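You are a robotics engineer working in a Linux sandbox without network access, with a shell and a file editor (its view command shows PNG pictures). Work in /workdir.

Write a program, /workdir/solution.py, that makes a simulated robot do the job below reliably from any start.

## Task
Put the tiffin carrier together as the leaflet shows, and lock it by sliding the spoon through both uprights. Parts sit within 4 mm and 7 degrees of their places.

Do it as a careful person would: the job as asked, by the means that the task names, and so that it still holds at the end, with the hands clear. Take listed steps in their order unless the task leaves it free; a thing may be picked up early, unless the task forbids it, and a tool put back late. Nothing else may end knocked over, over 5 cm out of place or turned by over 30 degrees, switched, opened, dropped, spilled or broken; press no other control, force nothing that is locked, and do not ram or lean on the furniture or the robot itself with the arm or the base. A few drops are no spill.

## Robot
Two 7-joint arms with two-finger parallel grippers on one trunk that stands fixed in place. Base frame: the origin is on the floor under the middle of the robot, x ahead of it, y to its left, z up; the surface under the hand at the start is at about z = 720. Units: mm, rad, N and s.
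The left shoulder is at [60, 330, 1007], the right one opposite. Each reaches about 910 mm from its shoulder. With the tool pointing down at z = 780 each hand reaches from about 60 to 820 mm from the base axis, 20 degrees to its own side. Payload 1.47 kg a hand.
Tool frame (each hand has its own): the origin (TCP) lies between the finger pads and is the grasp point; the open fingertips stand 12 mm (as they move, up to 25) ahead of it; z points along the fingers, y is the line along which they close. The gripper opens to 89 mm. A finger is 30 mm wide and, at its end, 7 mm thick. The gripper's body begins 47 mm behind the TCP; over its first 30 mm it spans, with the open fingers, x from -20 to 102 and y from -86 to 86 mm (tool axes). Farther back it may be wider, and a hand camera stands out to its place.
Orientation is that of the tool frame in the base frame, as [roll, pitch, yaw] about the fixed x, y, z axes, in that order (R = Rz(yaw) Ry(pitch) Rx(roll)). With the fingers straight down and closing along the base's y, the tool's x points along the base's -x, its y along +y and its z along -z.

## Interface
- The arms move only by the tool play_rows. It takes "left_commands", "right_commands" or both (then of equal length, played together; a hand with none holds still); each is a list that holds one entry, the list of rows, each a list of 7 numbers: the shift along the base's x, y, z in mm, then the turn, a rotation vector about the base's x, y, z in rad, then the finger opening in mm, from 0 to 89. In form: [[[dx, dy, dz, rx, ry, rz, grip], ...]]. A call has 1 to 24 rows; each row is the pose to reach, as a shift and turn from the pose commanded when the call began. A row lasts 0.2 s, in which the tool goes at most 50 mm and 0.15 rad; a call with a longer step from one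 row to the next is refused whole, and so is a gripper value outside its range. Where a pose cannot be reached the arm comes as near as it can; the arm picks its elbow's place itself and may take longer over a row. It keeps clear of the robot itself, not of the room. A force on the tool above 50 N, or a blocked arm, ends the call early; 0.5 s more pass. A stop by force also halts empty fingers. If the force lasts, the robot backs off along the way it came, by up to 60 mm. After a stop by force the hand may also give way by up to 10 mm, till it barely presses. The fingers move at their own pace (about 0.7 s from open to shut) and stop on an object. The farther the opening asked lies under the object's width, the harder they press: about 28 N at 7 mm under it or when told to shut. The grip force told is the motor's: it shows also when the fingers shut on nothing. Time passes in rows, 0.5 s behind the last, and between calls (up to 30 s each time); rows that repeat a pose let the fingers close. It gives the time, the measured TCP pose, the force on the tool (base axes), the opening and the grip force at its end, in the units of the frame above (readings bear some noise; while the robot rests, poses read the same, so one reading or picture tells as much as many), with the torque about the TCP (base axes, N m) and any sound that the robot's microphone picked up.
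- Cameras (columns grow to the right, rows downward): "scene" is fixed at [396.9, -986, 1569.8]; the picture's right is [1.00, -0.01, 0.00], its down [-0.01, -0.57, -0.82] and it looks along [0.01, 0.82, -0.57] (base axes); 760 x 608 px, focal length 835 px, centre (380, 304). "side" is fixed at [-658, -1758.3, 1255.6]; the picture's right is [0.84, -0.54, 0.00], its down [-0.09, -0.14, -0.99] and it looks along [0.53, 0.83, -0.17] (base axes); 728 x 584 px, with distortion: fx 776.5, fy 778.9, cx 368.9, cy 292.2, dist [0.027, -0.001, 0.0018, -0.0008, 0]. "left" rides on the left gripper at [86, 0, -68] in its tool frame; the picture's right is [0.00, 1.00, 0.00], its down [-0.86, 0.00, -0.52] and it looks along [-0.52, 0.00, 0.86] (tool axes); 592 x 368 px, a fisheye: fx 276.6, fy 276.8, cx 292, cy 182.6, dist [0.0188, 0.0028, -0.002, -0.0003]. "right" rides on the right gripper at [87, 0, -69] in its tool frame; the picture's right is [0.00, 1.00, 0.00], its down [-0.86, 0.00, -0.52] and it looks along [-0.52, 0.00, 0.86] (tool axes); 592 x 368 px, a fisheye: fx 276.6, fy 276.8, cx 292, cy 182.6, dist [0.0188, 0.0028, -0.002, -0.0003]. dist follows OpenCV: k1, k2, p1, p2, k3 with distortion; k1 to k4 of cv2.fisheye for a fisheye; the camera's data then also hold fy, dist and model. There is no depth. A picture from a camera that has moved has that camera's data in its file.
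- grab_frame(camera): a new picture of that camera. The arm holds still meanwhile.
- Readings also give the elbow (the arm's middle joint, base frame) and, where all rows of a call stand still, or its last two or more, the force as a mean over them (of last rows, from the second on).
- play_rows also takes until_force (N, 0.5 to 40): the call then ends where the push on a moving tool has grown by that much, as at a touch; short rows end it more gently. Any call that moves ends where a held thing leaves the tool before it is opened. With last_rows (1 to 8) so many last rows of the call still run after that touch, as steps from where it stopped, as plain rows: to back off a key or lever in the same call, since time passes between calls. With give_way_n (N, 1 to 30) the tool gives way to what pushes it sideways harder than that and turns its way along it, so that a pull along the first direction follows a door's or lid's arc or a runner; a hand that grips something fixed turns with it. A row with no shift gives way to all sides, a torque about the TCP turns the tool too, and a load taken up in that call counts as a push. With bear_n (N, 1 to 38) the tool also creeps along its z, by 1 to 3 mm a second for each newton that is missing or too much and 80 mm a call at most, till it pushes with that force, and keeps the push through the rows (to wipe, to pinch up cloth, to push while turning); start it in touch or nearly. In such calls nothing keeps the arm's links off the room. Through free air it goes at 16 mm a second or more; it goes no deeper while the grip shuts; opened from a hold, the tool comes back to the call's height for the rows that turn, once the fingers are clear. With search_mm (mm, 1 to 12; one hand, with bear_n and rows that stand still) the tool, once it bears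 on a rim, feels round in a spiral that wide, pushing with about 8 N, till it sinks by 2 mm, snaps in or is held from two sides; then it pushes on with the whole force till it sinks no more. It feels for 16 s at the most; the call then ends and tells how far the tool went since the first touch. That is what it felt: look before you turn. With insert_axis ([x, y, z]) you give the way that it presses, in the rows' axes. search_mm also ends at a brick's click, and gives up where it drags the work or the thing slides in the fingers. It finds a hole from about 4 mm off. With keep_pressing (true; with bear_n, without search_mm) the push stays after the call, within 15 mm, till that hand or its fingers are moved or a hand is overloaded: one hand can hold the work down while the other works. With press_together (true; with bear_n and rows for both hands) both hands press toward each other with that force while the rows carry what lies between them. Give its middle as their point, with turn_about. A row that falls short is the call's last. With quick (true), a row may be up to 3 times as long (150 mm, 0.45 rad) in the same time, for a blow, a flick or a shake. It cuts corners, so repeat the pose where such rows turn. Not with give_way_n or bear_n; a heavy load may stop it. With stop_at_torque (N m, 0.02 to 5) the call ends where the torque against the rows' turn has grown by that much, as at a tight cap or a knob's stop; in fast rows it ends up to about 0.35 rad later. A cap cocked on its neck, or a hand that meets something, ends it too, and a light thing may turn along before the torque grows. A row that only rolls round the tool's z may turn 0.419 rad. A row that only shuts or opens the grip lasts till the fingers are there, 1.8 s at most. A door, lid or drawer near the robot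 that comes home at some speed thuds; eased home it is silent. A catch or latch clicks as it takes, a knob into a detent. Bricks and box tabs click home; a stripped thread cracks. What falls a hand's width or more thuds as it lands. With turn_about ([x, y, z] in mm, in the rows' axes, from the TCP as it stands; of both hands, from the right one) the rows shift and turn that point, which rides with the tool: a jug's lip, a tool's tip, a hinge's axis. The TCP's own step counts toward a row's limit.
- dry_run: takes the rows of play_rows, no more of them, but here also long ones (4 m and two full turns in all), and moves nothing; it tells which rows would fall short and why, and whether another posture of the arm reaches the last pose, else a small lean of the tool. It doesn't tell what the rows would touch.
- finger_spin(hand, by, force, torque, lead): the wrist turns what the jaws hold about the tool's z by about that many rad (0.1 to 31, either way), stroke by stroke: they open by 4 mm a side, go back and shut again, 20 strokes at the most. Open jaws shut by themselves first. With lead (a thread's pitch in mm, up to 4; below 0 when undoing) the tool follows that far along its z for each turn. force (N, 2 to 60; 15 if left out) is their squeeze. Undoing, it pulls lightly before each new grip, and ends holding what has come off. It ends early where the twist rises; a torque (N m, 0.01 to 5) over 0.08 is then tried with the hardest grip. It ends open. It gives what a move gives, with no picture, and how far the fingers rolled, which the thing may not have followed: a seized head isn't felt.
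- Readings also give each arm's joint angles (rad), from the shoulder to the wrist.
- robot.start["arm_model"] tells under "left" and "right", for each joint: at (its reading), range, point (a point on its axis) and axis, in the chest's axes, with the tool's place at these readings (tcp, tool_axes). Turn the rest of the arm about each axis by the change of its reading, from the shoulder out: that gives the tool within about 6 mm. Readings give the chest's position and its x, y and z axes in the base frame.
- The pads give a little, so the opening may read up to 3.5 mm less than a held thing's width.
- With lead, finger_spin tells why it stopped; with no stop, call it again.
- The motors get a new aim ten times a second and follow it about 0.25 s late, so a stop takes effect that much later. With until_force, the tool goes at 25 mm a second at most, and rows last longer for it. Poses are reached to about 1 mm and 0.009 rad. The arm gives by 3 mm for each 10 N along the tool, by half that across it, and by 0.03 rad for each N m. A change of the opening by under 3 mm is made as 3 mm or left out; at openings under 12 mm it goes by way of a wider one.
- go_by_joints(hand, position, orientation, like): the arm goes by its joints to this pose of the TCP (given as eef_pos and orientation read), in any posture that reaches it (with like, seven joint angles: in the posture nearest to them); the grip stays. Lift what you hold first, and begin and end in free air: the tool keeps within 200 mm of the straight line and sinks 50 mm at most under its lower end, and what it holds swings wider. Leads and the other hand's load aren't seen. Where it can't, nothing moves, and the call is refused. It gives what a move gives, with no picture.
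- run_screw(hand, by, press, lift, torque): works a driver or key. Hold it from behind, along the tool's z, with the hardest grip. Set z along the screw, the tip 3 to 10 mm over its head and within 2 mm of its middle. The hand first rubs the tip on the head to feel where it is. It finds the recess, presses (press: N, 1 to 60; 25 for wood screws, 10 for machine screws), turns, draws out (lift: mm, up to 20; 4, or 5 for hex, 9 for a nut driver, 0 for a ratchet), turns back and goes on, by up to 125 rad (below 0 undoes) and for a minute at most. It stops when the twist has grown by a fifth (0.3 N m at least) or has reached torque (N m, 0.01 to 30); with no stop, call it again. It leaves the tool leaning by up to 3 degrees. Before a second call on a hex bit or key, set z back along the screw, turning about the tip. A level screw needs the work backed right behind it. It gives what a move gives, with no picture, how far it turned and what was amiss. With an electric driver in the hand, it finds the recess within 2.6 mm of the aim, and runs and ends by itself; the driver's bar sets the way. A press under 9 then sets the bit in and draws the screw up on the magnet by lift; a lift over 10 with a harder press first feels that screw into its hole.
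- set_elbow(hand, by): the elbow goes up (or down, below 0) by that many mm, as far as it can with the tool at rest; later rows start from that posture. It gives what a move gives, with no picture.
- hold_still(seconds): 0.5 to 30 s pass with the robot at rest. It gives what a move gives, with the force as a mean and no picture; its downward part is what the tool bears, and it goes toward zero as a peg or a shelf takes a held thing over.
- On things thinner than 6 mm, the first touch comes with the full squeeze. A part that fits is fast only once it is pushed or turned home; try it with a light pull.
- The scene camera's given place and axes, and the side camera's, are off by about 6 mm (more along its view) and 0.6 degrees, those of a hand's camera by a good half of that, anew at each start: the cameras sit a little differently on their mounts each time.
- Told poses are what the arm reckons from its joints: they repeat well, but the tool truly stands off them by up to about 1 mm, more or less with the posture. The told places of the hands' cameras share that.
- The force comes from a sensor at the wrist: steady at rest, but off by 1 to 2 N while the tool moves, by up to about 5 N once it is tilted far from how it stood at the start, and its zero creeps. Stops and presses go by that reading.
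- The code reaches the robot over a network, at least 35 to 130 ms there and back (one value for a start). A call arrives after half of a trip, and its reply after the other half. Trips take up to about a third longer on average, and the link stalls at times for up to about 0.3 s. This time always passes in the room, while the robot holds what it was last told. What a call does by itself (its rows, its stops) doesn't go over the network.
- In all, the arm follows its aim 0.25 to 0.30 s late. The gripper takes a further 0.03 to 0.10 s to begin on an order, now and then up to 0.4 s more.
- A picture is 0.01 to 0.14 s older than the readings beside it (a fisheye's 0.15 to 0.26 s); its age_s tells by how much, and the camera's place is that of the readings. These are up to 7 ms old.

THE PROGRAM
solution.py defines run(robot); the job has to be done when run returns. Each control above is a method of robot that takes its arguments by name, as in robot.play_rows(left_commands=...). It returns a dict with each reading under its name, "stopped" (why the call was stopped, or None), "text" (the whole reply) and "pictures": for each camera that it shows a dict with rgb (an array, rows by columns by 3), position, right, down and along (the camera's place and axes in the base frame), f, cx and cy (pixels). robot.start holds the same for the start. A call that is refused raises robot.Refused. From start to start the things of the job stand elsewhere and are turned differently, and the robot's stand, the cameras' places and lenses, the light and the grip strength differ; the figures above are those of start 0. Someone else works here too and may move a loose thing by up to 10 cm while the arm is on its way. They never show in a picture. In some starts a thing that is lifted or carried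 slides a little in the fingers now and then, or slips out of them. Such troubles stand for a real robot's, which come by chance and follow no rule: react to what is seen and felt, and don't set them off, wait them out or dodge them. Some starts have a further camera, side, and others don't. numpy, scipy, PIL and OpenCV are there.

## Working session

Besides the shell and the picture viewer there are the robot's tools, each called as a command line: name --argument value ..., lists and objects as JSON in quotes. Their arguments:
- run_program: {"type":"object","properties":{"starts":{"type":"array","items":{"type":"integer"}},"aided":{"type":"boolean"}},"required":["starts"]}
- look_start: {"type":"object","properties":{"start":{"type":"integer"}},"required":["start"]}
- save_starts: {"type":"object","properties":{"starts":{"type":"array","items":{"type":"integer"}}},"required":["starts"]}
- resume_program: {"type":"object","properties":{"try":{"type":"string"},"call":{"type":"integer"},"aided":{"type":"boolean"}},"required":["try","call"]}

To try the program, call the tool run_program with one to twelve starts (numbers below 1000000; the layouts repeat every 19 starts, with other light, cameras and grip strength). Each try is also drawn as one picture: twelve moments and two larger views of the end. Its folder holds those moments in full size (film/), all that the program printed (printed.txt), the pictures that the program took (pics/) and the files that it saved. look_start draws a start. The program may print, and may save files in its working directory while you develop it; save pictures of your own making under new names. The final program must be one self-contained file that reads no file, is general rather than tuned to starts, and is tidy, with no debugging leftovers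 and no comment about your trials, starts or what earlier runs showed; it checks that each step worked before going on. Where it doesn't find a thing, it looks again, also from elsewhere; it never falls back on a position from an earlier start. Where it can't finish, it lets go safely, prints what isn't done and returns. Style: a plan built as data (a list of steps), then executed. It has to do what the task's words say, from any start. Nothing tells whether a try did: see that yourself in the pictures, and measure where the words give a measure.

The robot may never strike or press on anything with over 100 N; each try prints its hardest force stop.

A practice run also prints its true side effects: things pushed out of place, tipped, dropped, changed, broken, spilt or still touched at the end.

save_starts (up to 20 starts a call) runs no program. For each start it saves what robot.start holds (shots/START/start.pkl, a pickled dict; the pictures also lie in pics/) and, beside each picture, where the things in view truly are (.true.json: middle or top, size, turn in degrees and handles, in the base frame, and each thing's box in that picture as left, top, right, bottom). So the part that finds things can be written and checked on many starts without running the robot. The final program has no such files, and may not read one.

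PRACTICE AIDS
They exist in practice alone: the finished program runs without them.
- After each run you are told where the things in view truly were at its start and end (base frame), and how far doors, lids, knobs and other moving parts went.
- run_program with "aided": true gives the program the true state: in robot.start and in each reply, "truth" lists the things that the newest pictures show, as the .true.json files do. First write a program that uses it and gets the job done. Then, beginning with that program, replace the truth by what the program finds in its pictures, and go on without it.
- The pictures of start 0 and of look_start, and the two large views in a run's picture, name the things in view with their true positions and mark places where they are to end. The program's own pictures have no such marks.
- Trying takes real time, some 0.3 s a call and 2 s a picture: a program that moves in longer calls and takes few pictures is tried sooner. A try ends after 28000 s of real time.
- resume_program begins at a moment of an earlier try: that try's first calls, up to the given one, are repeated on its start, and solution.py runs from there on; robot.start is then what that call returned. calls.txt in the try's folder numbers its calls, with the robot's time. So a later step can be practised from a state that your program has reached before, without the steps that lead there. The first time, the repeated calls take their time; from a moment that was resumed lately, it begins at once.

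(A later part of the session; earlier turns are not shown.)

```bash
cd /workdir && cat src/a_geometry.py src/b_vision.py
```

```text
"""Assemble a three-tier tiffin carrier and lock it with its spoon.

PLAN lists the leaflet's steps. Every part is found by fitting an edge model of
it to pictures of the hand cameras, which calibrate themselves on the fingers and
the parts. One arm works at a time. A part's pose in the fingers is measured anew
at each stage of its way, and each step is checked before the next one begins.

Units are mm, rad and N. A pose is a 4 x 4 matrix.
"""
import itertools
from dataclasses import dataclass, replace

import cv2
import numpy as np
from numpy.linalg import inv, norm
from scipy.spatial.transform import Rotation

TABLE = 720.0                           # height of the table top
UP = np.array([0.0, 0.0, 1.0])


class Setback(Exception):
    """Something went otherwise than planned; the step may be tried again."""


class Stuck(Exception):
    """The job cannot be finished."""


# ---------------------------------------------------------------- geometry

def unit(v):
    return v / (norm(v, axis=-1, keepdims=True) + 1e-12)


def wrap(angle, period=2 * np.pi):
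    return (angle + period / 2) % period - period / 2


def pose(shift=(0, 0, 0), turn=(0, 0, 0)):
    T = np.eye(4)
    T[:3, :3] = Rotation.from_rotvec(turn).as_matrix()
    T[:3, 3] = shift
    return T


def level(position, yaw=0.0):
    return pose(position, (0, 0, yaw))


def pointing_down(position, yaw, lean=0.0):
    """Tool pose with the camera's side toward yaw; lean tips the fingers toward that side."""
    return level(position, yaw) @ pose(turn=(np.pi, 0, 0)) @ pose(turn=(0, lean, 0))


def apply(T, points):
    return points @ T[:3, :3].T + T[:3, 3]


def rotvec(R):
    return Rotation.from_matrix(R[:3, :3]).as_rotvec()


def yaw_of(T):
    return np.arctan2(T[1, 0], T[0, 0])


def tilt_of(T):
    return np.arccos(np.clip(T[2, 2], -1, 1))


def raised(T, height):
    return pose(height * UP) @ T


def at_height(T, z):
    return raised(T, z - T[2, 3])


def gap(A, B):
    return norm(A[:3, 3] - B[:3, 3])


def nudged(T, step):
    """T shifted by step[:3] and turned about its own origin by step[3:], in base axes."""
    out = pose(T[:3, 3] + step[:3], step[3:])
    out[:3, :3] = out[:3, :3] @ T[:3, :3]
    return out


def difference(A, B):
    """The step that nudges B onto A."""
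    return np.r_[A[:3, 3] - B[:3, 3], rotvec(A[:3, :3] @ B[:3, :3].T)]


# ---------------------------------------------------------------- edge models

class Shape:
    """A thing's edges, as sample points, and the simple solids that hide what lies behind it.

    A sample has a point, a tangent and either the normals of the two faces that meet
    there or, on a round body, the radius by which the outline stands off the point.
    Samples come in groups, each of which has to be confirmed for a fit to convince.
    """

    def __init__(self, spacing=2.0):
        self.spacing = spacing
        self.group = 0
        self.samples = np.zeros((0, 14))
        self.solids = np.zeros((0, 9))

    def add(self, points, tangents, face_a=0, face_b=0, radius=0):
        rows = np.zeros((len(points), 14))
        rows[:, 0:3], rows[:, 3:6], rows[:, 6:9], rows[:, 9:12] = points, tangents, face_a, face_b
        rows[:, 12], rows[:, 13] = radius, self.group
        self.samples = np.vstack([self.samples, rows])

    def line(self, a, b, face_a=0, face_b=0, radius=0):
        a, b = np.array(a, float), np.array(b, float)
        count = max(1, int(norm(b - a) / self.spacing - 0.3))
        self.add(np.linspace(a, b, count + 2)[1:-1], unit(b - a), face_a, face_b, radius)

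    def rod(self, a, b, radius):
        self.line(a, b, radius=radius)
        self.line(a, b, radius=-radius)

    def ring(self, radius, z, facing=1, outward=1):
        angles = np.linspace(0, 2 * np.pi, int(12 + 1.6 * radius), endpoint=False)
        out = np.column_stack([np.cos(angles), np.sin(angles), 0 * angles])
        self.add(radius * out + z * UP, np.cross(UP, out), outward * out, facing * UP)

    def plate(self, corners, low, high, axes=(0, 1, 2), skip=(), hole=False):
        """The edges of both faces of a convex polygon that is extruded from low to high."""
        basis, corners = np.eye(3)[list(axes)], np.array(corners, float)
        for i, (a, b) in enumerate(zip(corners, np.roll(corners, -1, 0))):
            if i in skip:
                continue
            side = unit(np.array([b[1] - a[1], a[0] - b[0]]))
            side *= np.sign(side @ (a - corners.mean(0))) * (-1 if hole else 1)
            for h, facing in ((low, np.sign(low - high)), (high, np.sign(high - low))):
                self.line(np.r_[a, h] @ basis, np.r_[b, h] @ basis, np.r_[side, 0] @ basis, facing * basis[2])

    def slotted(self, outer, slot, low, high, axes=(0, 1, 2), skip=(3,)):
        """A strip with a slot in it; outer and slot are (start, end, half width)."""
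        for (a, b, w), hole in ((outer, False), (slot, True)):
            self.plate([(a, -w), (b, -w), (b, w), (a, w)], low, high, axes, () if hole else skip, hole)
        basis, (a, b, w) = np.eye(3)[list(axes)], outer
        for u0, u1, v0, v1 in ((a, slot[0], -w, w), (slot[1], b, -w, w), (a, b, slot[2], w), (a, b, -w, -slot[2])):
            self.box(np.array([u0, v0, low]) @ basis, np.array([u1, v1, high]) @ basis)

    def box(self, a, b, rounded=(0, 0, 0)):
        """A solid box, or a cylinder that is round across the two axes marked in rounded."""
        self.solids = np.vstack([self.solids, np.r_[np.minimum(a, b) + 0.15, np.maximum(a, b) - 0.15, rounded]])

    def drum(self, radius, low, high):
        self.box((-radius, -radius, low), (radius, radius, high), (1, 1, 0))

    def hides(self, points, eye):
        """Which points have one of the solids between them and the eye (own frame)."""
        hidden = np.zeros(len(points), bool)
        ray = eye - points
        ray[np.abs(ray) < 1e-9] = 1e-9
        low, high, rounded = self.solids[:, 0:3], self.solids[:, 3:6], self.solids[:, 6:9]
        near = np.flatnonzero(np.less(*self.crossing(points, ray, low.min(0), high.max(0))))
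        p, d = points[near, None], ray[near, None]
        enter, leave = self.crossing(p, d, low, high)
        p, d = (p - (low + high) / 2) * 2 * rounded / (high - low), d * 2 * rounded / (high - low)
        closest = np.clip(-(p * d).sum(-1) / ((d * d).sum(-1) + 1e-12), enter, np.maximum(enter, leave))
        hidden[near] = ((enter < leave) & (norm(p + closest[..., None] * d, axis=-1) < 1)).any(1)
        return hidden

    @staticmethod
    def crossing(start, ray, low, high):
        a, b = (low - start) / ray, (high - start) / ray
        return (np.maximum(np.minimum(a, b).max(-1), 0.4 / norm(ray, axis=-1)),
                np.minimum(np.maximum(a, b).min(-1), 1))

    def outline(self, eye):
        """Points, tangents, weights and groups of the edges that the eye sees (own frame)."""
        s = self.samples
        toward = unit(eye - s[:, 0:3])
        a, b = (s[:, 6:9] * toward).sum(1), (s[:, 9:12] * toward).sum(1)
        points = s[:, 0:3] + s[:, 12:13] * unit(np.cross(s[:, 3:6], toward))
        weights = np.where((s[:, 12] != 0) | (a * b < 0), 1.0, np.where(a > 0, 0.3, 0.0))
        shown = np.flatnonzero(weights)
        if len(self.solids):
            shown = shown[~self.hides(points[shown], eye)]
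        return points[shown], s[shown, 3:6], weights[shown], s[shown, 13].astype(int)

    def clearance(self, points):
        """How far the nearest of the points is from the solids' boxes (own frame)."""
        outside = np.maximum(self.solids[:, 0:3] - points[:, None], points[:, None] - self.solids[:, 3:6])
        return norm(np.maximum(outside, 0), axis=-1).min(initial=np.inf)

    def joined(self, other, height):
        """This shape with the other one standing in it at that height."""
        s = Shape()
        s.samples = np.vstack([self.samples, other.samples + height * np.eye(14)[2]])
        s.solids = np.vstack([self.solids, other.solids + height * np.r_[UP, UP, 0, 0, 0]])
        return s

    def bulk(self, spacing=12.0):
        """Points that fill the solids, for judging clearance."""
        clouds = []
        for solid in self.solids:
            low, high, rounded = solid[0:3], solid[3:6], solid[6:9]
            axes = [np.linspace(-1, 1, 2 + int(size / spacing)) for size in high - low]
            cloud = np.stack(np.meshgrid(*axes), -1).reshape(-1, 3)
            cloud /= 1 + rounded * (np.maximum(norm(cloud * rounded, axis=1, keepdims=True), 1) - 1)
            clouds.append((low + high) / 2 + cloud * (high - low) / 2)
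        return np.vstack(clouds)


# A part's origin is the middle of its foot; x runs through its slots, or toward the spoon's bowl.
UPRIGHT_X, UPRIGHT_TOP, HOLE_Z = 59.5, 198.0, 177.8
BOWL_X, SPOON_TIP_X = 71.7, -94.0


def frame_shape():
    s = Shape()
    s.ring(45.9, 3.4)
    s.ring(45.9, 0, facing=-1)
    s.drum(45.9, 0, 3.4)
    for k in (-1, 1):
        inner, outer, w = k * 58.2, k * 60.9, 7.85
        s.group = 0
        s.plate([(k * 47, -w), (inner, -w), (inner, w), (k * 47, w)], 0, 3.4, skip=(1, 3))
        s.box((k * 40, -w, 0), (inner, w, 3.4))
        s.group = 1
        s.slotted((2, 185.9, w), (172.3, 181.7, 5.3), inner, outer, (2, 1, 0), skip=(1, 3))
        s.plate([(185.9, -w), (197.9, -2.9), (197.9, 2.9), (185.9, w)], inner, outer, (2, 1, 0), skip=(3,))
        s.box((inner, -4, 185.9), (outer, 4, 197.9))
    return s


def tin_shape(height):
    s = Shape()
    s.ring(51.9, height)
    s.ring(49.85, height, outward=-1)
    s.ring(51.9, height - 3.5, facing=-1)
    s.ring(51.9, 6.7, facing=-1)
    s.rod((0, 0, 6), (0, 0, height - 5), 51.9)
    s.drum(51.9, 6.7, height - 0.4)
    s.group = 1
    for k in (-1, 1):
        s.slotted((k * 52, k * 66, 12.4), (k * 55.9, k * 63.2, 9.65), height - 15.6, height - 9.3)
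    return s


def lid_shape():
    s = Shape()
    s.ring(52.6, 8.6)
    s.ring(52.6, 7, facing=-1)
    s.drum(52.6, 7, 8.6)
    s.group = 1
    s.ring(10.5, 25)
    s.ring(8.5, 8.6, facing=-1)
    s.rod((0, 0, 17), (0, 0, 25), 10.5)
    s.drum(10.5, 16, 25)
    s.drum(8.5, 8.6, 16)
    return s


def handle_shape():
    s = Shape()
    angles = np.arange(24) * np.pi / 12
    out = np.column_stack([0 * angles, np.cos(angles), np.sin(angles)])
    s.rod((-36, 0, 65.1), (36, 0, 65.1), 7.8)
    s.box((-36, -7.5, 57.6), (36, 7.5, 72.6), (0, 1, 1))
    for k in (-1, 1):
        s.group = 0
        around, chamfer = np.cross((1, 0, 0), out), unit(out + (k, 0, 0))
        s.add(7.8 * out + (k * 35.9, 0, 65.1), around, out, chamfer)
        s.add(6.4 * out + (k * 37.5, 0, 65.1), around, chamfer, (k, 0, 0))
        for j in (-1, 1):
            s.rod((k * 45.9, j * 11.4, 22.6), (k * 45.9, j * 11.4, 37.9), 1.9)
            s.rod((k * 45.9, j * 11.4, 37.9), (k * 37.3, j * 4.5, 57.1), 1.9)
        s.plate([(0, -14.1), (k * 48, -14.1), (k * 48, 14.1), (0, 14.1)], 20.6, 22.6, skip=(1, 3))
        s.box((0, -14.1, 20.6), (k * 48, 14.1, 22.6))
        s.plate([(0, -19.8), (19.5, -19.8), (19.5, 19.8), (0, 19.8)], k * 36.7, k * 39.1, (2, 1, 0), skip=(3,))
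        s.box((k * 36.7, -19.8, 0), (k * 39.1, 19.8, 19.5))
        s.group = 1
        s.slotted((k * 48, k * 68, 14.1), (k * 55.9, k * 63.3, 9.6), 20.6, 22.6)
    return s


def spoon_shape():
    """The origin lies on the shaft's axis."""
    s = Shape()
    s.plate([(49, -3.9), (-86, -3.9), (-86, 3.9), (49, 3.9)], -1, 1, skip=(1, 3))
    s.box((-86, -3.9, -1), (52, 3.9, 1))
    s.box((BOWL_X - 19, -12, -4), (BOWL_X + 19, 12, 0), (1, 1, 0))
    s.group = 1
    angles = np.linspace(-2.7, 2.7, 50)
    c, n = np.cos(angles), np.sin(angles)
    s.add(np.column_stack([BOWL_X + 21 * c, 14.1 * n, 1 + 0 * c]),
          unit(np.column_stack([-21 * n, 14.1 * c, 0 * c])), radius=0.01)
    s.group, s.spacing = 2, 0.7
    for k in (-1, 1):
        s.line((-86, k * 3.9, 0.6), (SPOON_TIP_X, k * 2.2, 0.6), radius=0.01)
    s.spacing = 0.25
    s.line((SPOON_TIP_X, -2, 0.6), (SPOON_TIP_X, 2, 0.6), radius=0.01)
    return s


def finger_tip(opening):
    """How far the fingertips stand ahead of the TCP."""
    return np.interp(opening, (0, 20, 50, 70, 89), (23.8, 24.8, 22.8, 18.7, 12.0))


def hand_shape(opening, camera=False):
    """The gripper's solids in the tool frame."""
    s, half, tip = Shape(), opening / 2, finger_tip(opening)
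    for k in (-1, 1):
        s.box((-17, k * (half - 0.5), tip - 14), (16, k * (half + 8.5), tip))
        s.box((-17, k * (half - 0.5), tip - 48), (16, k * (half + 15), tip - 12))
        s.box((-17, k * min(half - 1, 12), -50), (17, k * (half + 24), tip - 36))
        s.box((-17, k * half, -62), (17, k * (half + 44), tip - 48))
    s.box((-26, -58, -80), (26, 58, -44))
    if camera:
        s.box((-40, -60, -190), (40, 60, -75))
        s.box((-75, -28, -160), (-40, 28, -80))
        s.box((68, -18, -100), (104, 18, -47))
        s.box((40, -12, -150), (90, 12, -80))
    return s


def open_fingers_shape():
    """Straight outlines of the fully open fingers, as the hand's own camera sees them."""
    s = Shape(1.0)
    for k in (-1, 1):
        for a, b in (((-12, 45.5, 12.23), (11, 45.5, 12.23)), ((-16.58, 45.5, 10), (-16.58, 45.5, -18)),
                     ((14.82, 52.25, 9.7), (14.82, 52.25, -0.3)), ((14.82, 48, 10.68), (14.82, 52, 10.68))):
            s.line(np.multiply(a, (1, k, 1)), np.multiply(b, (1, k, 1)), radius=1e-6)
    return s


# ---------------------------------------------------------------- pictures

class Camera:
    """A hand's fisheye camera at one pose of the tool."""

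    def __init__(self, hand, tool):
        self.hand, self.tool = hand, tool
        self.own = [(hand_shape(hand.opening), tool)]           # what rides along and blocks the view
        self.load = [(hand.held.shape, tool @ hand.hold)] if hand.held else []

    @property
    def pose(self):
        return self.tool @ self.hand.mount

    def project(self, points):
        lens, T = self.hand.lens, self.pose
        p = (points - T[:3, 3]) @ T[:3, :3]
        r = np.hypot(p[..., 0], p[..., 1]) + 1e-9
        angle = np.minimum(np.arctan2(r, p[..., 2]), 1.5)
        scale = angle * np.polyval(np.r_[lens["dist"][::-1], 1], angle * angle) / r
        return p[..., :2] * scale[..., None] * (lens["f"], lens["fy"]) + (lens["cx"], lens["cy"])

    def sees(self, points, blockers=()):
        """Which points lie in the picture, with none of the blockers (shape, pose) before them."""
        lens, pixels = self.hand.lens, self.project(points)
        seen = ((pixels > 3) & (pixels < np.subtract(lens["rgb"].shape[1::-1], 4))).all(1)
        seen &= norm(pixels - (lens["cx"], lens["cy"]), axis=1) < 1.04 * lens["f"]
        for shape, T in blockers:
            back = inv(T)
            seen[seen] = ~shape.hides(apply(back, points[seen]), apply(back, self.pose[:3, 3]))
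        return seen


class View(Camera):
    """A picture, kept as brightness and two colour contrasts."""

    CHANNELS = np.array([[0.33, 0.34, 0.33], [0.9, 0, -0.9], [-0.5, 1, -0.5]])

    def __init__(self, hand, rgb):
        super().__init__(hand, hand.tool)
        self.rgb = rgb
        pixels = rgb[10:230:4, 60:-60:4].reshape(-1, 3)
        self.table_colour = np.median(pixels[pixels.sum(1) >= np.median(pixels.sum(1))], axis=0) + 1
        contrasts = (rgb * (165 / self.table_colour.mean())) @ self.CHANNELS.T
        self.image = cv2.GaussianBlur(contrasts.astype(np.float32), (0, 0), 0.7)

    def sample(self, pixels, how=cv2.INTER_LINEAR):
        return cv2.remap(self.image, pixels.astype(np.float32), None, how, borderMode=cv2.BORDER_REPLICATE)

    def nearest_edges(self, pixels, normals, reach):
        """Offset along each normal of the likeliest edge, and its strength from 0 to 1."""
        span = np.ceil(2.5 * reach + 1.5)
        steps = np.arange(-span, span + 0.1, 0.5)
        across = pixels[:, None] + steps[:, None] * normals[:, None]
        along = (normals[:, ::-1] * (1, -1))[:, None]
        before, middle, after = (self.sample(across + k * along, cv2.INTER_CUBIC) for k in (-1.2, 0, 1.2))
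        profile = (before + middle + after) / 3
        slope = norm(profile[:, 2:] - profile[:, :-2], axis=2)
        sideways = norm(after - before, axis=2)[:, 2:-2] / 2.4
        a, b, c, steps = slope[:, :-2], slope[:, 1:-1], slope[:, 2:], steps[2:-2]
        strength = ((b >= a) & (b > c)) * b * b / (b * b + 16 + 4 * sideways * sideways)
        best = np.arange(len(pixels)), (strength * np.exp(-0.5 * (steps / reach) ** 2)).argmax(1)
        a, b, c = a[best], b[best], c[best]
        return steps[best[1]] + np.clip(0.25 * (a - c) / (a - 2 * b + c - 1e-9), -0.25, 0.25), strength[best]


class Match:
    """A shape's visible edges at one pose, each paired with an edge of the picture."""

    def __init__(self, shape, T, view, reach, blockers):
        eye = view.pose[:3, 3]
        points, tangents, weights, groups = shape.outline(apply(inv(T), eye))
        points = apply(T, points)
        seen = view.sees(points, blockers)
        self.points, self.weights, self.groups = points[seen], weights[seen], groups[seen]
        self.offsets = self.trust = self.agreement = np.zeros(0)
        self.slopes = np.zeros((0, 3))
        if not seen.any():
            return
        self.pixels = view.project(self.points)
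        motion = np.stack([view.project(self.points + 0.01 * axis) - self.pixels for axis in np.eye(3)], 1) / 0.01
        along = np.einsum("nij,ni->nj", motion, tangents[seen] @ T[:3, :3].T)
        normals = unit(along[:, ::-1] * (1, -1))
        self.weights = self.weights * np.minimum(norm(along, axis=1), 1.5) / 1.5
        self.slopes = np.einsum("nij,nj->ni", motion, normals)
        self.offsets, strength = view.nearest_edges(self.pixels, normals, reach)
        self.trust = self.weights * strength / (1 + (self.offsets / (0.7 * reach)) ** 2)
        self.agreement = self.weights * strength * np.exp(-0.5 * (self.offsets / reach) ** 2)

    def jacobian(self, centre):
        """Pixels per shift of the points and per turn about centre."""
        return np.hstack([self.slopes, np.cross(self.points - centre, self.slopes)])


@dataclass
class Fit:
    pose: np.ndarray
    scores: np.ndarray                  # by group, the share of the visible edges that the pictures confirm
    seen: float                         # how much of the edges is in view

    @property
    def merit(self):
        return 1 / np.mean(1 / (self.scores + 0.01)) if self.seen > 30 else 0.0


def rate(shape, T, views, blockers, reach=1.0):
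    matches = [Match(shape, T, view, reach, blockers(view)) for view in views]
    weights, agreement, groups = (np.concatenate([getattr(m, name) for m in matches])
                                  for name in ("weights", "agreement", "groups"))
    weights, agreement = (np.bincount(groups, values, 3) for values in (weights, agreement))
    return Fit(T, (agreement / (weights + 0.5))[weights > 5], weights.sum())


def fit(shape, start, views, blockers, spread, reaches=(3, 2, 1.5, 1, 1, 1), expected=None):
    """Move the shape onto the pictures' edges; spread says how far it may stray from the expected pose."""
    T, prior = start, np.diag(1 / np.square(spread))
    for reach in reaches:
        H, b = prior.copy(), prior @ difference(start if expected is None else expected, T)
        for view in views:
            match = Match(shape, T, view, reach, blockers(view))
            J = match.jacobian(T[:3, 3])
            H += J.T @ (J * match.trust[:, None]) / reach ** 2
            b += J.T @ (match.trust * match.offsets) / reach ** 2
        T = nudged(T, np.linalg.solve(H, b))
    return rate(shape, T, views, blockers)


def promising(shape, poses, views, blockers, count, reach=3.0):
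    return sorted(poses, key=lambda T: -rate(shape, T, views, blockers, reach).merit)[:count]


def shift_in_picture(shape, A, B, view):
    """By how many pixels the shape's edges move at most between two poses."""
    match = Match(shape, A, view, 1, view.own)
    return np.abs(match.jacobian(A[:3, 3]) @ difference(B, A)).max(initial=0)


def calibrate(hand, views, sightings, reaches):
    """Correct the hand's camera mount by its open fingers and by things that stand still.

    A sighting is (shape, pose, blockers); the thing's place and yaw are left free.
    """
    fingers, free = open_fingers_shape(), [0, 1, 5]
    prior = np.diag(1 / np.square([5, 5, 8, 0.007, 0.007, 0.007]))

    def mount_jacobian(match, view):
        return -match.jacobian(view.pose[:3, 3]) @ np.kron(np.eye(2), view.pose[:3, :3])

    for reach in reaches:
        error = inv(hand.told_mount) @ hand.mount
        H, b = prior.copy(), -prior @ difference(error, np.eye(4))
        for view in views:
            match = Match(fingers, view.tool, view, reach, ())
            J, trust = mount_jacobian(match, view), match.trust / len(views) / reach ** 2
            H += J.T @ (J * trust[:, None])
            b += J.T @ (trust * match.offsets)
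        for shape, T, blockers in sightings:
            T = fit(shape, T, views, blockers, ON_TABLE, (2, reach)).pose
            joint_H, joint_b = np.diag([0] * 6 + [0.01, 0.01, 10]), np.zeros(9)
            for view in views:
                match = Match(shape, T, view, reach, blockers(view))
                J = np.hstack([mount_jacobian(match, view), match.jacobian(T[:3, 3])[:, free]])
                joint_H += 0.1 * J.T @ (J * match.trust[:, None])
                joint_b += 0.1 * J.T @ (match.trust * match.offsets)
            coupling = joint_H[:6, 6:] @ inv(joint_H[6:, 6:])
            H += joint_H[:6, :6] - coupling @ joint_H[6:, :6]
            b += joint_b[:6] - coupling @ joint_b[6:]
        step = np.linalg.solve(H, b)
        hand.mount = hand.mount @ pose(step[:3], step[3:])


ON_TABLE = (8, 8, 0.02, 1e-4, 1e-4, 0.15)           # spreads for fit
SNUG = (0.3, 0.3, 0.3, 0.006, 0.006, 0.006)
SLID = (1.2, 1.2, 1.2, 0.03, 0.03, 0.03)
LOOSE = (6, 6, 6, 0.12, 0.12, 0.15)
GRID, DIRECTIONS = 2.0, 12                          # cell size and edge directions of a search


def edge_maps(views, xs, ys, z):
    """For each edge direction, how much the views agree on an edge at each cell of a level plane."""
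    cells = np.stack([*np.meshgrid(xs, ys), np.full((len(ys), len(xs)), z)], -1)
    total, count = np.zeros((DIRECTIONS, len(ys), len(xs)), np.float32), 0.5
    for view in views:
        coarse = cells[::4, ::4]
        rays = view.pose[:3, 3] - coarse
        usable = view.sees(coarse.reshape(-1, 3), view.own + view.load).reshape(coarse.shape[:2])
        usable = (usable * np.clip(4 * (unit(rays)[..., 2] - 0.4), 0, 1)).astype(np.float32)
        usable = cv2.resize(cv2.erode(usable, np.ones((3, 3))), cells.shape[1::-1])
        flat = view.sample(view.project(cells))
        gx, gy = (cv2.Sobel(flat, cv2.CV_32F, i, 1 - i, scale=0.125) for i in (1, 0))
        xx, yy, xy = (gx * gx).sum(2), (gy * gy).sum(2), (gx * gy).sum(2)
        facing = np.arctan2(2 * xy, xx - yy) / 2
        strength = (xx + yy) / (xx + yy + 25)
        for k in range(DIRECTIONS):
            edge = cv2.dilate(strength * np.cos(facing - k * np.pi / DIRECTIONS) ** 12, np.ones((2, 2)))
            total[k] += usable * (cv2.GaussianBlur(edge, (0, 0), 0.7) - cv2.blur(edge, (13, 13)))
        count = count + usable
    return total / count


def plan_peaks(plan, base, yaws, views, region, count):
    """The poses in region (x0, x1, y0, y1) whose level edges show best in the views.

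    plan lists groups (height above base, marks), which all have to show. A mark is x, y and
    the angle of the edge's normal.
    """
    margin = int(max(norm(marks[:, :2], axis=1).max() for _, marks in plan) / GRID) + 2
    xs = np.arange(region[0] - margin * GRID, region[1] + margin * GRID, GRID)
    ys = np.arange(region[2] - margin * GRID, region[3] + margin * GRID, GRID)
    maps = {height: edge_maps(views, xs, ys, base + height) for height in dict(plan)}
    rows, columns = len(ys) - 2 * margin, len(xs) - 2 * margin
    best, best_yaw = np.full((rows, columns), -np.inf, np.float32), np.zeros((rows, columns))
    for yaw in yaws:
        total = 1
        for height, marks in plan:
            cells = np.rint(marks[:, :2] @ level((0, 0, 0), yaw)[:2, :2].T / GRID).astype(int) + margin
            bins = np.rint((marks[:, 2] + yaw) * DIRECTIONS / np.pi).astype(int) % DIRECTIONS
            shown = sum(maps[height][k, j:j + rows, i:i + columns] for (i, j), k in zip(cells, bins))
            total = total * np.maximum(shown / len(marks) + 0.01, 0)
        best_yaw[total > best] = yaw
        best = np.maximum(best, total)
    peaks = []
    for _ in range(count):
        j, i = np.unravel_index(best.argmax(), best.shape)
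        peaks.append(level((xs[i + margin] - GRID / 2, ys[j + margin] - GRID / 2, base), best_yaw[j, i]))
        best[max(j - 7, 0):j + 8, max(i - 7, 0):i + 8] = -np.inf
    return peaks


TINTS = {"steel": (-0.04, -0.10), "green": (-0.17, -0.05), "yellow": (0.08, 0.16), "red": (0.22, -0.02)}


def colour_at(points, views):
    """The tint, as log ratios red/green and green/blue against the table, that most of the points show."""
    shades = []
    for view in views:
        pixels = np.rint(view.project(points[view.sees(points, view.own + view.load)])).astype(int)
        shades.append(-np.diff(np.log((view.rgb[pixels[:, 1], pixels[:, 0]] + 4.0) / view.table_colour)))
    shades = np.vstack(shades) - TINTS["steel"]
    votes = {name: np.sum((unit(shades) @ unit(np.subtract(tint, TINTS["steel"])) > 0.9)
                          & (norm(shades, axis=1) > 0.09)) for name, tint in TINTS.items()}
    name = max(votes, key=votes.get)
    return name if votes[name] > 0.2 * len(shades) else "steel"
```

```bash
cd /workdir && cat src/c_parts.py src/d_hand.py
```

```text
# ---------------------------------------------------------------- the parts

def oval(a, b=None, centre=0.0):
    b = b or a
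    angles = np.linspace(0, 2 * np.pi, int(8 + a), endpoint=False)
    c, s = np.cos(angles), np.sin(angles)
    return np.column_stack([centre + a * c, b * s, np.arctan2(a * s, b * c)])


def sides(start, end, half_width):
    return np.array([(x, k * half_width, np.pi / 2) for x in np.arange(start + 2, end, 6.0) for k in (-1, 1)])


def ends(half_length, half_width):
    return np.array([(k * half_length, y, 0) for y in np.arange(1 - half_width, half_width, 3.0) for k in (-1, 1)])


@dataclass
class Grasp:
    """Tool poses in a part's frame."""
    closing: np.ndarray                 # as the fingers close
    carrying: np.ndarray                # once the part has settled between the pads
    cost: float


def pinches(fingertips, leans, tips=(0,)):
    """Grasps with the fingertips at this point. Leaning and tipping buy reach; the first lean is the best."""
    for lean, tip in itertools.product(leans, tips):
        carrying = pointing_down(np.add(fingertips, 15 * abs(np.sin(lean)) * UP), 0, lean) @ pose((0, 0, -24))
        yield Grasp(carrying @ pose(turn=(tip, 0, 0)), carrying, 12 * abs(lean - leans[0]) + 20 * abs(tip))


@dataclass(eq=False)
class Part:
    name: str
    shape: Shape
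    plan: list                          # level edges to search for, see plan_peaks
    round_plan: bool                    # whether these look the same at any yaw
    period: float                       # the turn after which the part looks the same; 0 for any turn
    grasps: tuple = ()
    opening: float = 0.0                # of the fingers on their way to it
    width: tuple = (0, 0)               # range of the opening when it is held
    colour: str = None
    colour_points: np.ndarray = None
    lies_at: tuple = (0.0,)             # heights of its origin above the table when it lies loose
    pose: np.ndarray = None             # where it was last seen

    def __post_init__(self):
        self.bulk = self.shape.bulk()

    def twins(self, T):
        """All poses at which the part would look as it does at T."""
        turns = np.arange(0, 2 * np.pi - 1e-6, self.period or np.pi / 6)
        return [T @ level((0, 0, 0), turn) for turn in turns]


LEANS = (0, -0.2, 0.2, -0.35, 0.35)


def make_tin(name, height, colour):
    rim = oval(50.5)
    wall = np.array([(x, y, height - depth) for x, y in rim[:, :2] for depth in (20, 28)])
    grasps = [g for side in (-1, 1) for g in pinches((0, side * 51, height - 25), LEANS, (0, -0.3, 0.3))]
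    return Part(name, tin_shape(height), [(height, rim)], True, np.pi, grasps, 36, (1.5, 12), colour, wall)


def make_parts():
    parts = [
        Part("frame", frame_shape(), [(3, oval(46))], True, np.pi),
        make_tin("deep tin", 62, "green"),
        make_tin("medium tin", 52, "yellow"),
        make_tin("shallow tin", 42, "red"),
        Part("lid", lid_shape(), [(8, oval(52.6)), (22, oval(10.5))], True, 0,
             list(pinches((0, 0, 11.5), LEANS)), 46, (16, 25)),
        Part("handle", handle_shape(), [(22, sides(-68, 68, 14)), (22, ends(68, 14)), (65, sides(-38, 38, 8))],
             False, np.pi, list(pinches((0, 0, 52), LEANS)), 44, (11, 19)),
        Part("spoon", spoon_shape(), [(1, sides(SPOON_TIP_X, 50, 4)), (1, oval(21, 14, BOWL_X))], False,
             2 * np.pi, list(pinches((BOWL_X + 2, 0, -12), (-0.24, -0.15, -0.42))), 46, (22, 31), lies_at=(25.6, 3.0)),
    ]
    return {part.name: part for part in parts}


def search(part, base, views, blockers, region):
    """Fits of the part in the region, with its origin at height base."""
    yaws = [0.0] if part.round_plan else np.arange(0, part.period, 0.04)
    peaks = plan_peaks(part.plan, base, yaws, views, region, 5)
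    peaks = [T for T in peaks if not part.colour or colour_at(apply(T, part.colour_points), views) == part.colour]
    if part.round_plan and part.period:
        peaks = [best_yaw(part.shape, T, views, blockers) for T in peaks[:3]]
    return [fit(part.shape, T, views, blockers, ON_TABLE) for T in promising(part.shape, peaks, views, blockers, 3, 2)]


def best_yaw(shape, T, views, blockers):
    nearest = sorted((view for view in views if view.sees(T[None, :3, 3])[0]), key=lambda view: gap(view.pose, T))
    turns = [T @ level((0, 0, 0), yaw) for yaw in np.arange(0, np.pi, 0.06)]
    return promising(shape, turns, nearest[:3] or views, blockers, 1, 2)[0]


# ---------------------------------------------------------------- the hands

LONGEST_REACH = 646.0                   # from the shoulder to the wrist


class Hand:
    """One arm: its readings, its camera's mount, its load and its moves."""

    def __init__(self, robot, name):
        self.robot, self.name = robot, name
        self.side = 1 if name == "left" else -1
        self.shoulder = np.add(robot.start["chest position"], robot.start["arm_model"][name]["point"][0])
        self.read(robot.start)
        self.aim, self.grip = self.tool, self.opening       # as last commanded
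        self.held, self.hold = None, None                   # the load and its pose in the tool frame
        self.hold_merit = 0.0                               # how well that pose fitted the last picture
        self.lens = robot.start["pictures"][name]
        axes = np.column_stack([self.lens[axis] for axis in ("right", "down", "along")])
        self.told_mount = self.mount = inv(self.tool) @ pose(self.lens["position"], rotvec(axes))
        self.rest = pointing_down((300, self.side * 540 + 20, 1060), -self.side * 1.4)

    def read(self, reply):
        turn = Rotation.from_euler("xyz", reply[self.name + "_orientation"]).as_rotvec()
        self.tool = pose(reply[self.name + "_eef_pos"], turn)
        self.opening = reply[self.name + "_grip_width"]
        self.roll = self.side * reply[self.name + "_joint angles"][6]

    def picture(self):
        return View(self, self.robot.grab_frame(camera=self.name)["pictures"][self.name]["rgb"])

    def bearing(self, T):
        return np.arctan2(*(T[:2, 3] - self.shoulder[:2])[::-1])

    def wrist(self, T):
        back = T[:3, 3] - 247 * T[:3, 2]
        out = back - self.shoulder
        return back - 76 * unit(out - (out @ T[:3, 2]) * T[:3, 2])

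    def strain(self, T):
        """How awkward a tool pose is for this arm; infinite if out of reach."""
        reach = norm(self.wrist(T) - self.shoulder)
        if not 135 < reach < LONGEST_REACH:
            return np.inf
        roll = abs(wrap(yaw_of(T) - self.bearing(T)))
        return (max(reach - 590, 0) / 30) ** 2 + (max(230 - reach, 0) / 40) ** 2 + (max(roll - 2.3, 0) / 0.4) ** 2

    def route(self, waypoints, step, turn_step):
        """Tool poses along straight lines through the waypoints; the wrist rolls the way that is free."""
        here, roll, poses = self.aim, self.roll, []
        for there in waypoints:
            yaws = np.array([yaw_of(here), yaw_of(there)])
            tilts = [rotvec(inv(pointing_down((0, 0, 0), yaw)) @ T) for yaw, T in zip(yaws, (here, there))]
            roll += wrap(yaws[0] - self.bearing(here) - roll)
            new_roll = roll + wrap(yaws[1] - self.bearing(there) - roll)
            if abs(new_roll) > np.pi and abs(wrap(yaws[1] - yaws[0])) + gap(here, there) / 300 > 0.6:
                new_roll = wrap(new_roll)
            turn = new_roll + self.bearing(there) - roll - self.bearing(here)
            count = int(max(1, np.ceil(gap(here, there) / step),
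                            np.ceil((abs(turn) + norm(tilts[1] - tilts[0])) / turn_step)))
            for share in np.arange(1, count + 1) / count:
                position = here[:3, 3] + share * (there[:3, 3] - here[:3, 3])
                tilt = tilts[0] + share * (tilts[1] - tilts[0])
                poses.append(pointing_down(position, yaws[0] + share * turn) @ pose(turn=tilt))
            here, roll = there, new_roll
        return poses

    def commands(self, poses):
        rows, turn = [], np.zeros(3)
        for T in poses:
            step = difference(T, self.aim)
            turn = min(step[3:], step[3:] - 2 * np.pi * unit(step[3:]), key=lambda option: norm(option - turn))
            rows.append([float(value) for value in (*step[:3], *turn, self.grip)])
        return {self.name + "_commands": [rows]}

    def can_follow(self, waypoints):
        try:
            reply = self.robot.dry_run(**self.commands(self.route(waypoints, 2000, 1.5)[:24]))
        except self.robot.Refused:
            return False
        return "would fall short" not in reply["text"]

    def play(self, poses, **options):
        """Play up to 24 rows. True if they ran to their end, False after a touch."""
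        reply = self.robot.play_rows(**self.commands(poses), **options)
        self.read(reply)
        stop = reply["stopped"] or ""
        short = "out of reach" in reply["text"]
        if stop or short:
            self.aim = self.tool
        else:                           # take up any drift beyond the motors' own coarseness
            error, coarseness = difference(self.tool, poses[-1]), np.repeat([0.6, 0.005], 3)
            self.aim = nudged(poses[-1], error - np.clip(error, -coarseness, coarseness))
        if self.held and ("left the tool" in stop or self.opening < self.held.width[0]):
            name, self.held = self.held.name, None
            raise Setback(f"the {name} has left the fingers")
        if short or (stop and "as was asked" not in stop):
            raise Setback(f"the {self.name} arm did not get there ({stop or 'out of reach'})")
        return not stop

    def go(self, *waypoints, step=None, touch=None):
        """Move through the waypoints and come to rest. With touch (N), False if something was in the way."""
        step = step or (5 if touch else 35 if self.held else 48)
        poses = self.route(waypoints, step, min(step / 150, 0.11 if self.held else 0.14))
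        poses += poses[-1:]
        options = {"until_force": touch} if touch else {}
        return all(self.play(poses[i:i + 22], **options) for i in range(0, len(poses), 22))

    def feel_to(self, T, step=None, touch=6.0):
        """Move where the way should be free, stopping at the first touch."""
        if not self.go(T, step=step, touch=touch):
            raise Setback(f"something is in the {self.name} hand's way")

    def aloft(self, T):
        """T at a height where the hand and its load clear everything on the table."""
        hanging = -apply(T @ self.hold, self.held.bulk)[:, 2].min() + T[2, 3] if self.held else 0
        return self.within_reach(at_height(T, max(T[2, 3], TABLE + max(280, UPRIGHT_TOP + 28 + hanging))))

    def within_reach(self, T):
        """T, drawn toward the shoulder if it is too far out."""
        inward = np.r_[unit(self.shoulder[:2] - T[:2, 3]), 0]
        while norm(self.wrist(T) - self.shoulder) > LONGEST_REACH and norm(self.shoulder[:2] - T[:2, 3]) > 300:
            T = pose(4 * inward) @ T
        return T

    def travel(self, T):
        """Go up and across to above T."""
        self.go(self.aloft(self.aim), self.aloft(T))

        self.grip = opening
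        self.play([self.aim] * 2)

    def force(self):
        return np.array(self.robot.hold_still(seconds=0.5)[self.name + "_wrist_force"])

    def park(self):
        if gap(self.aim, self.rest) > 20:
            self.travel(self.rest)
```

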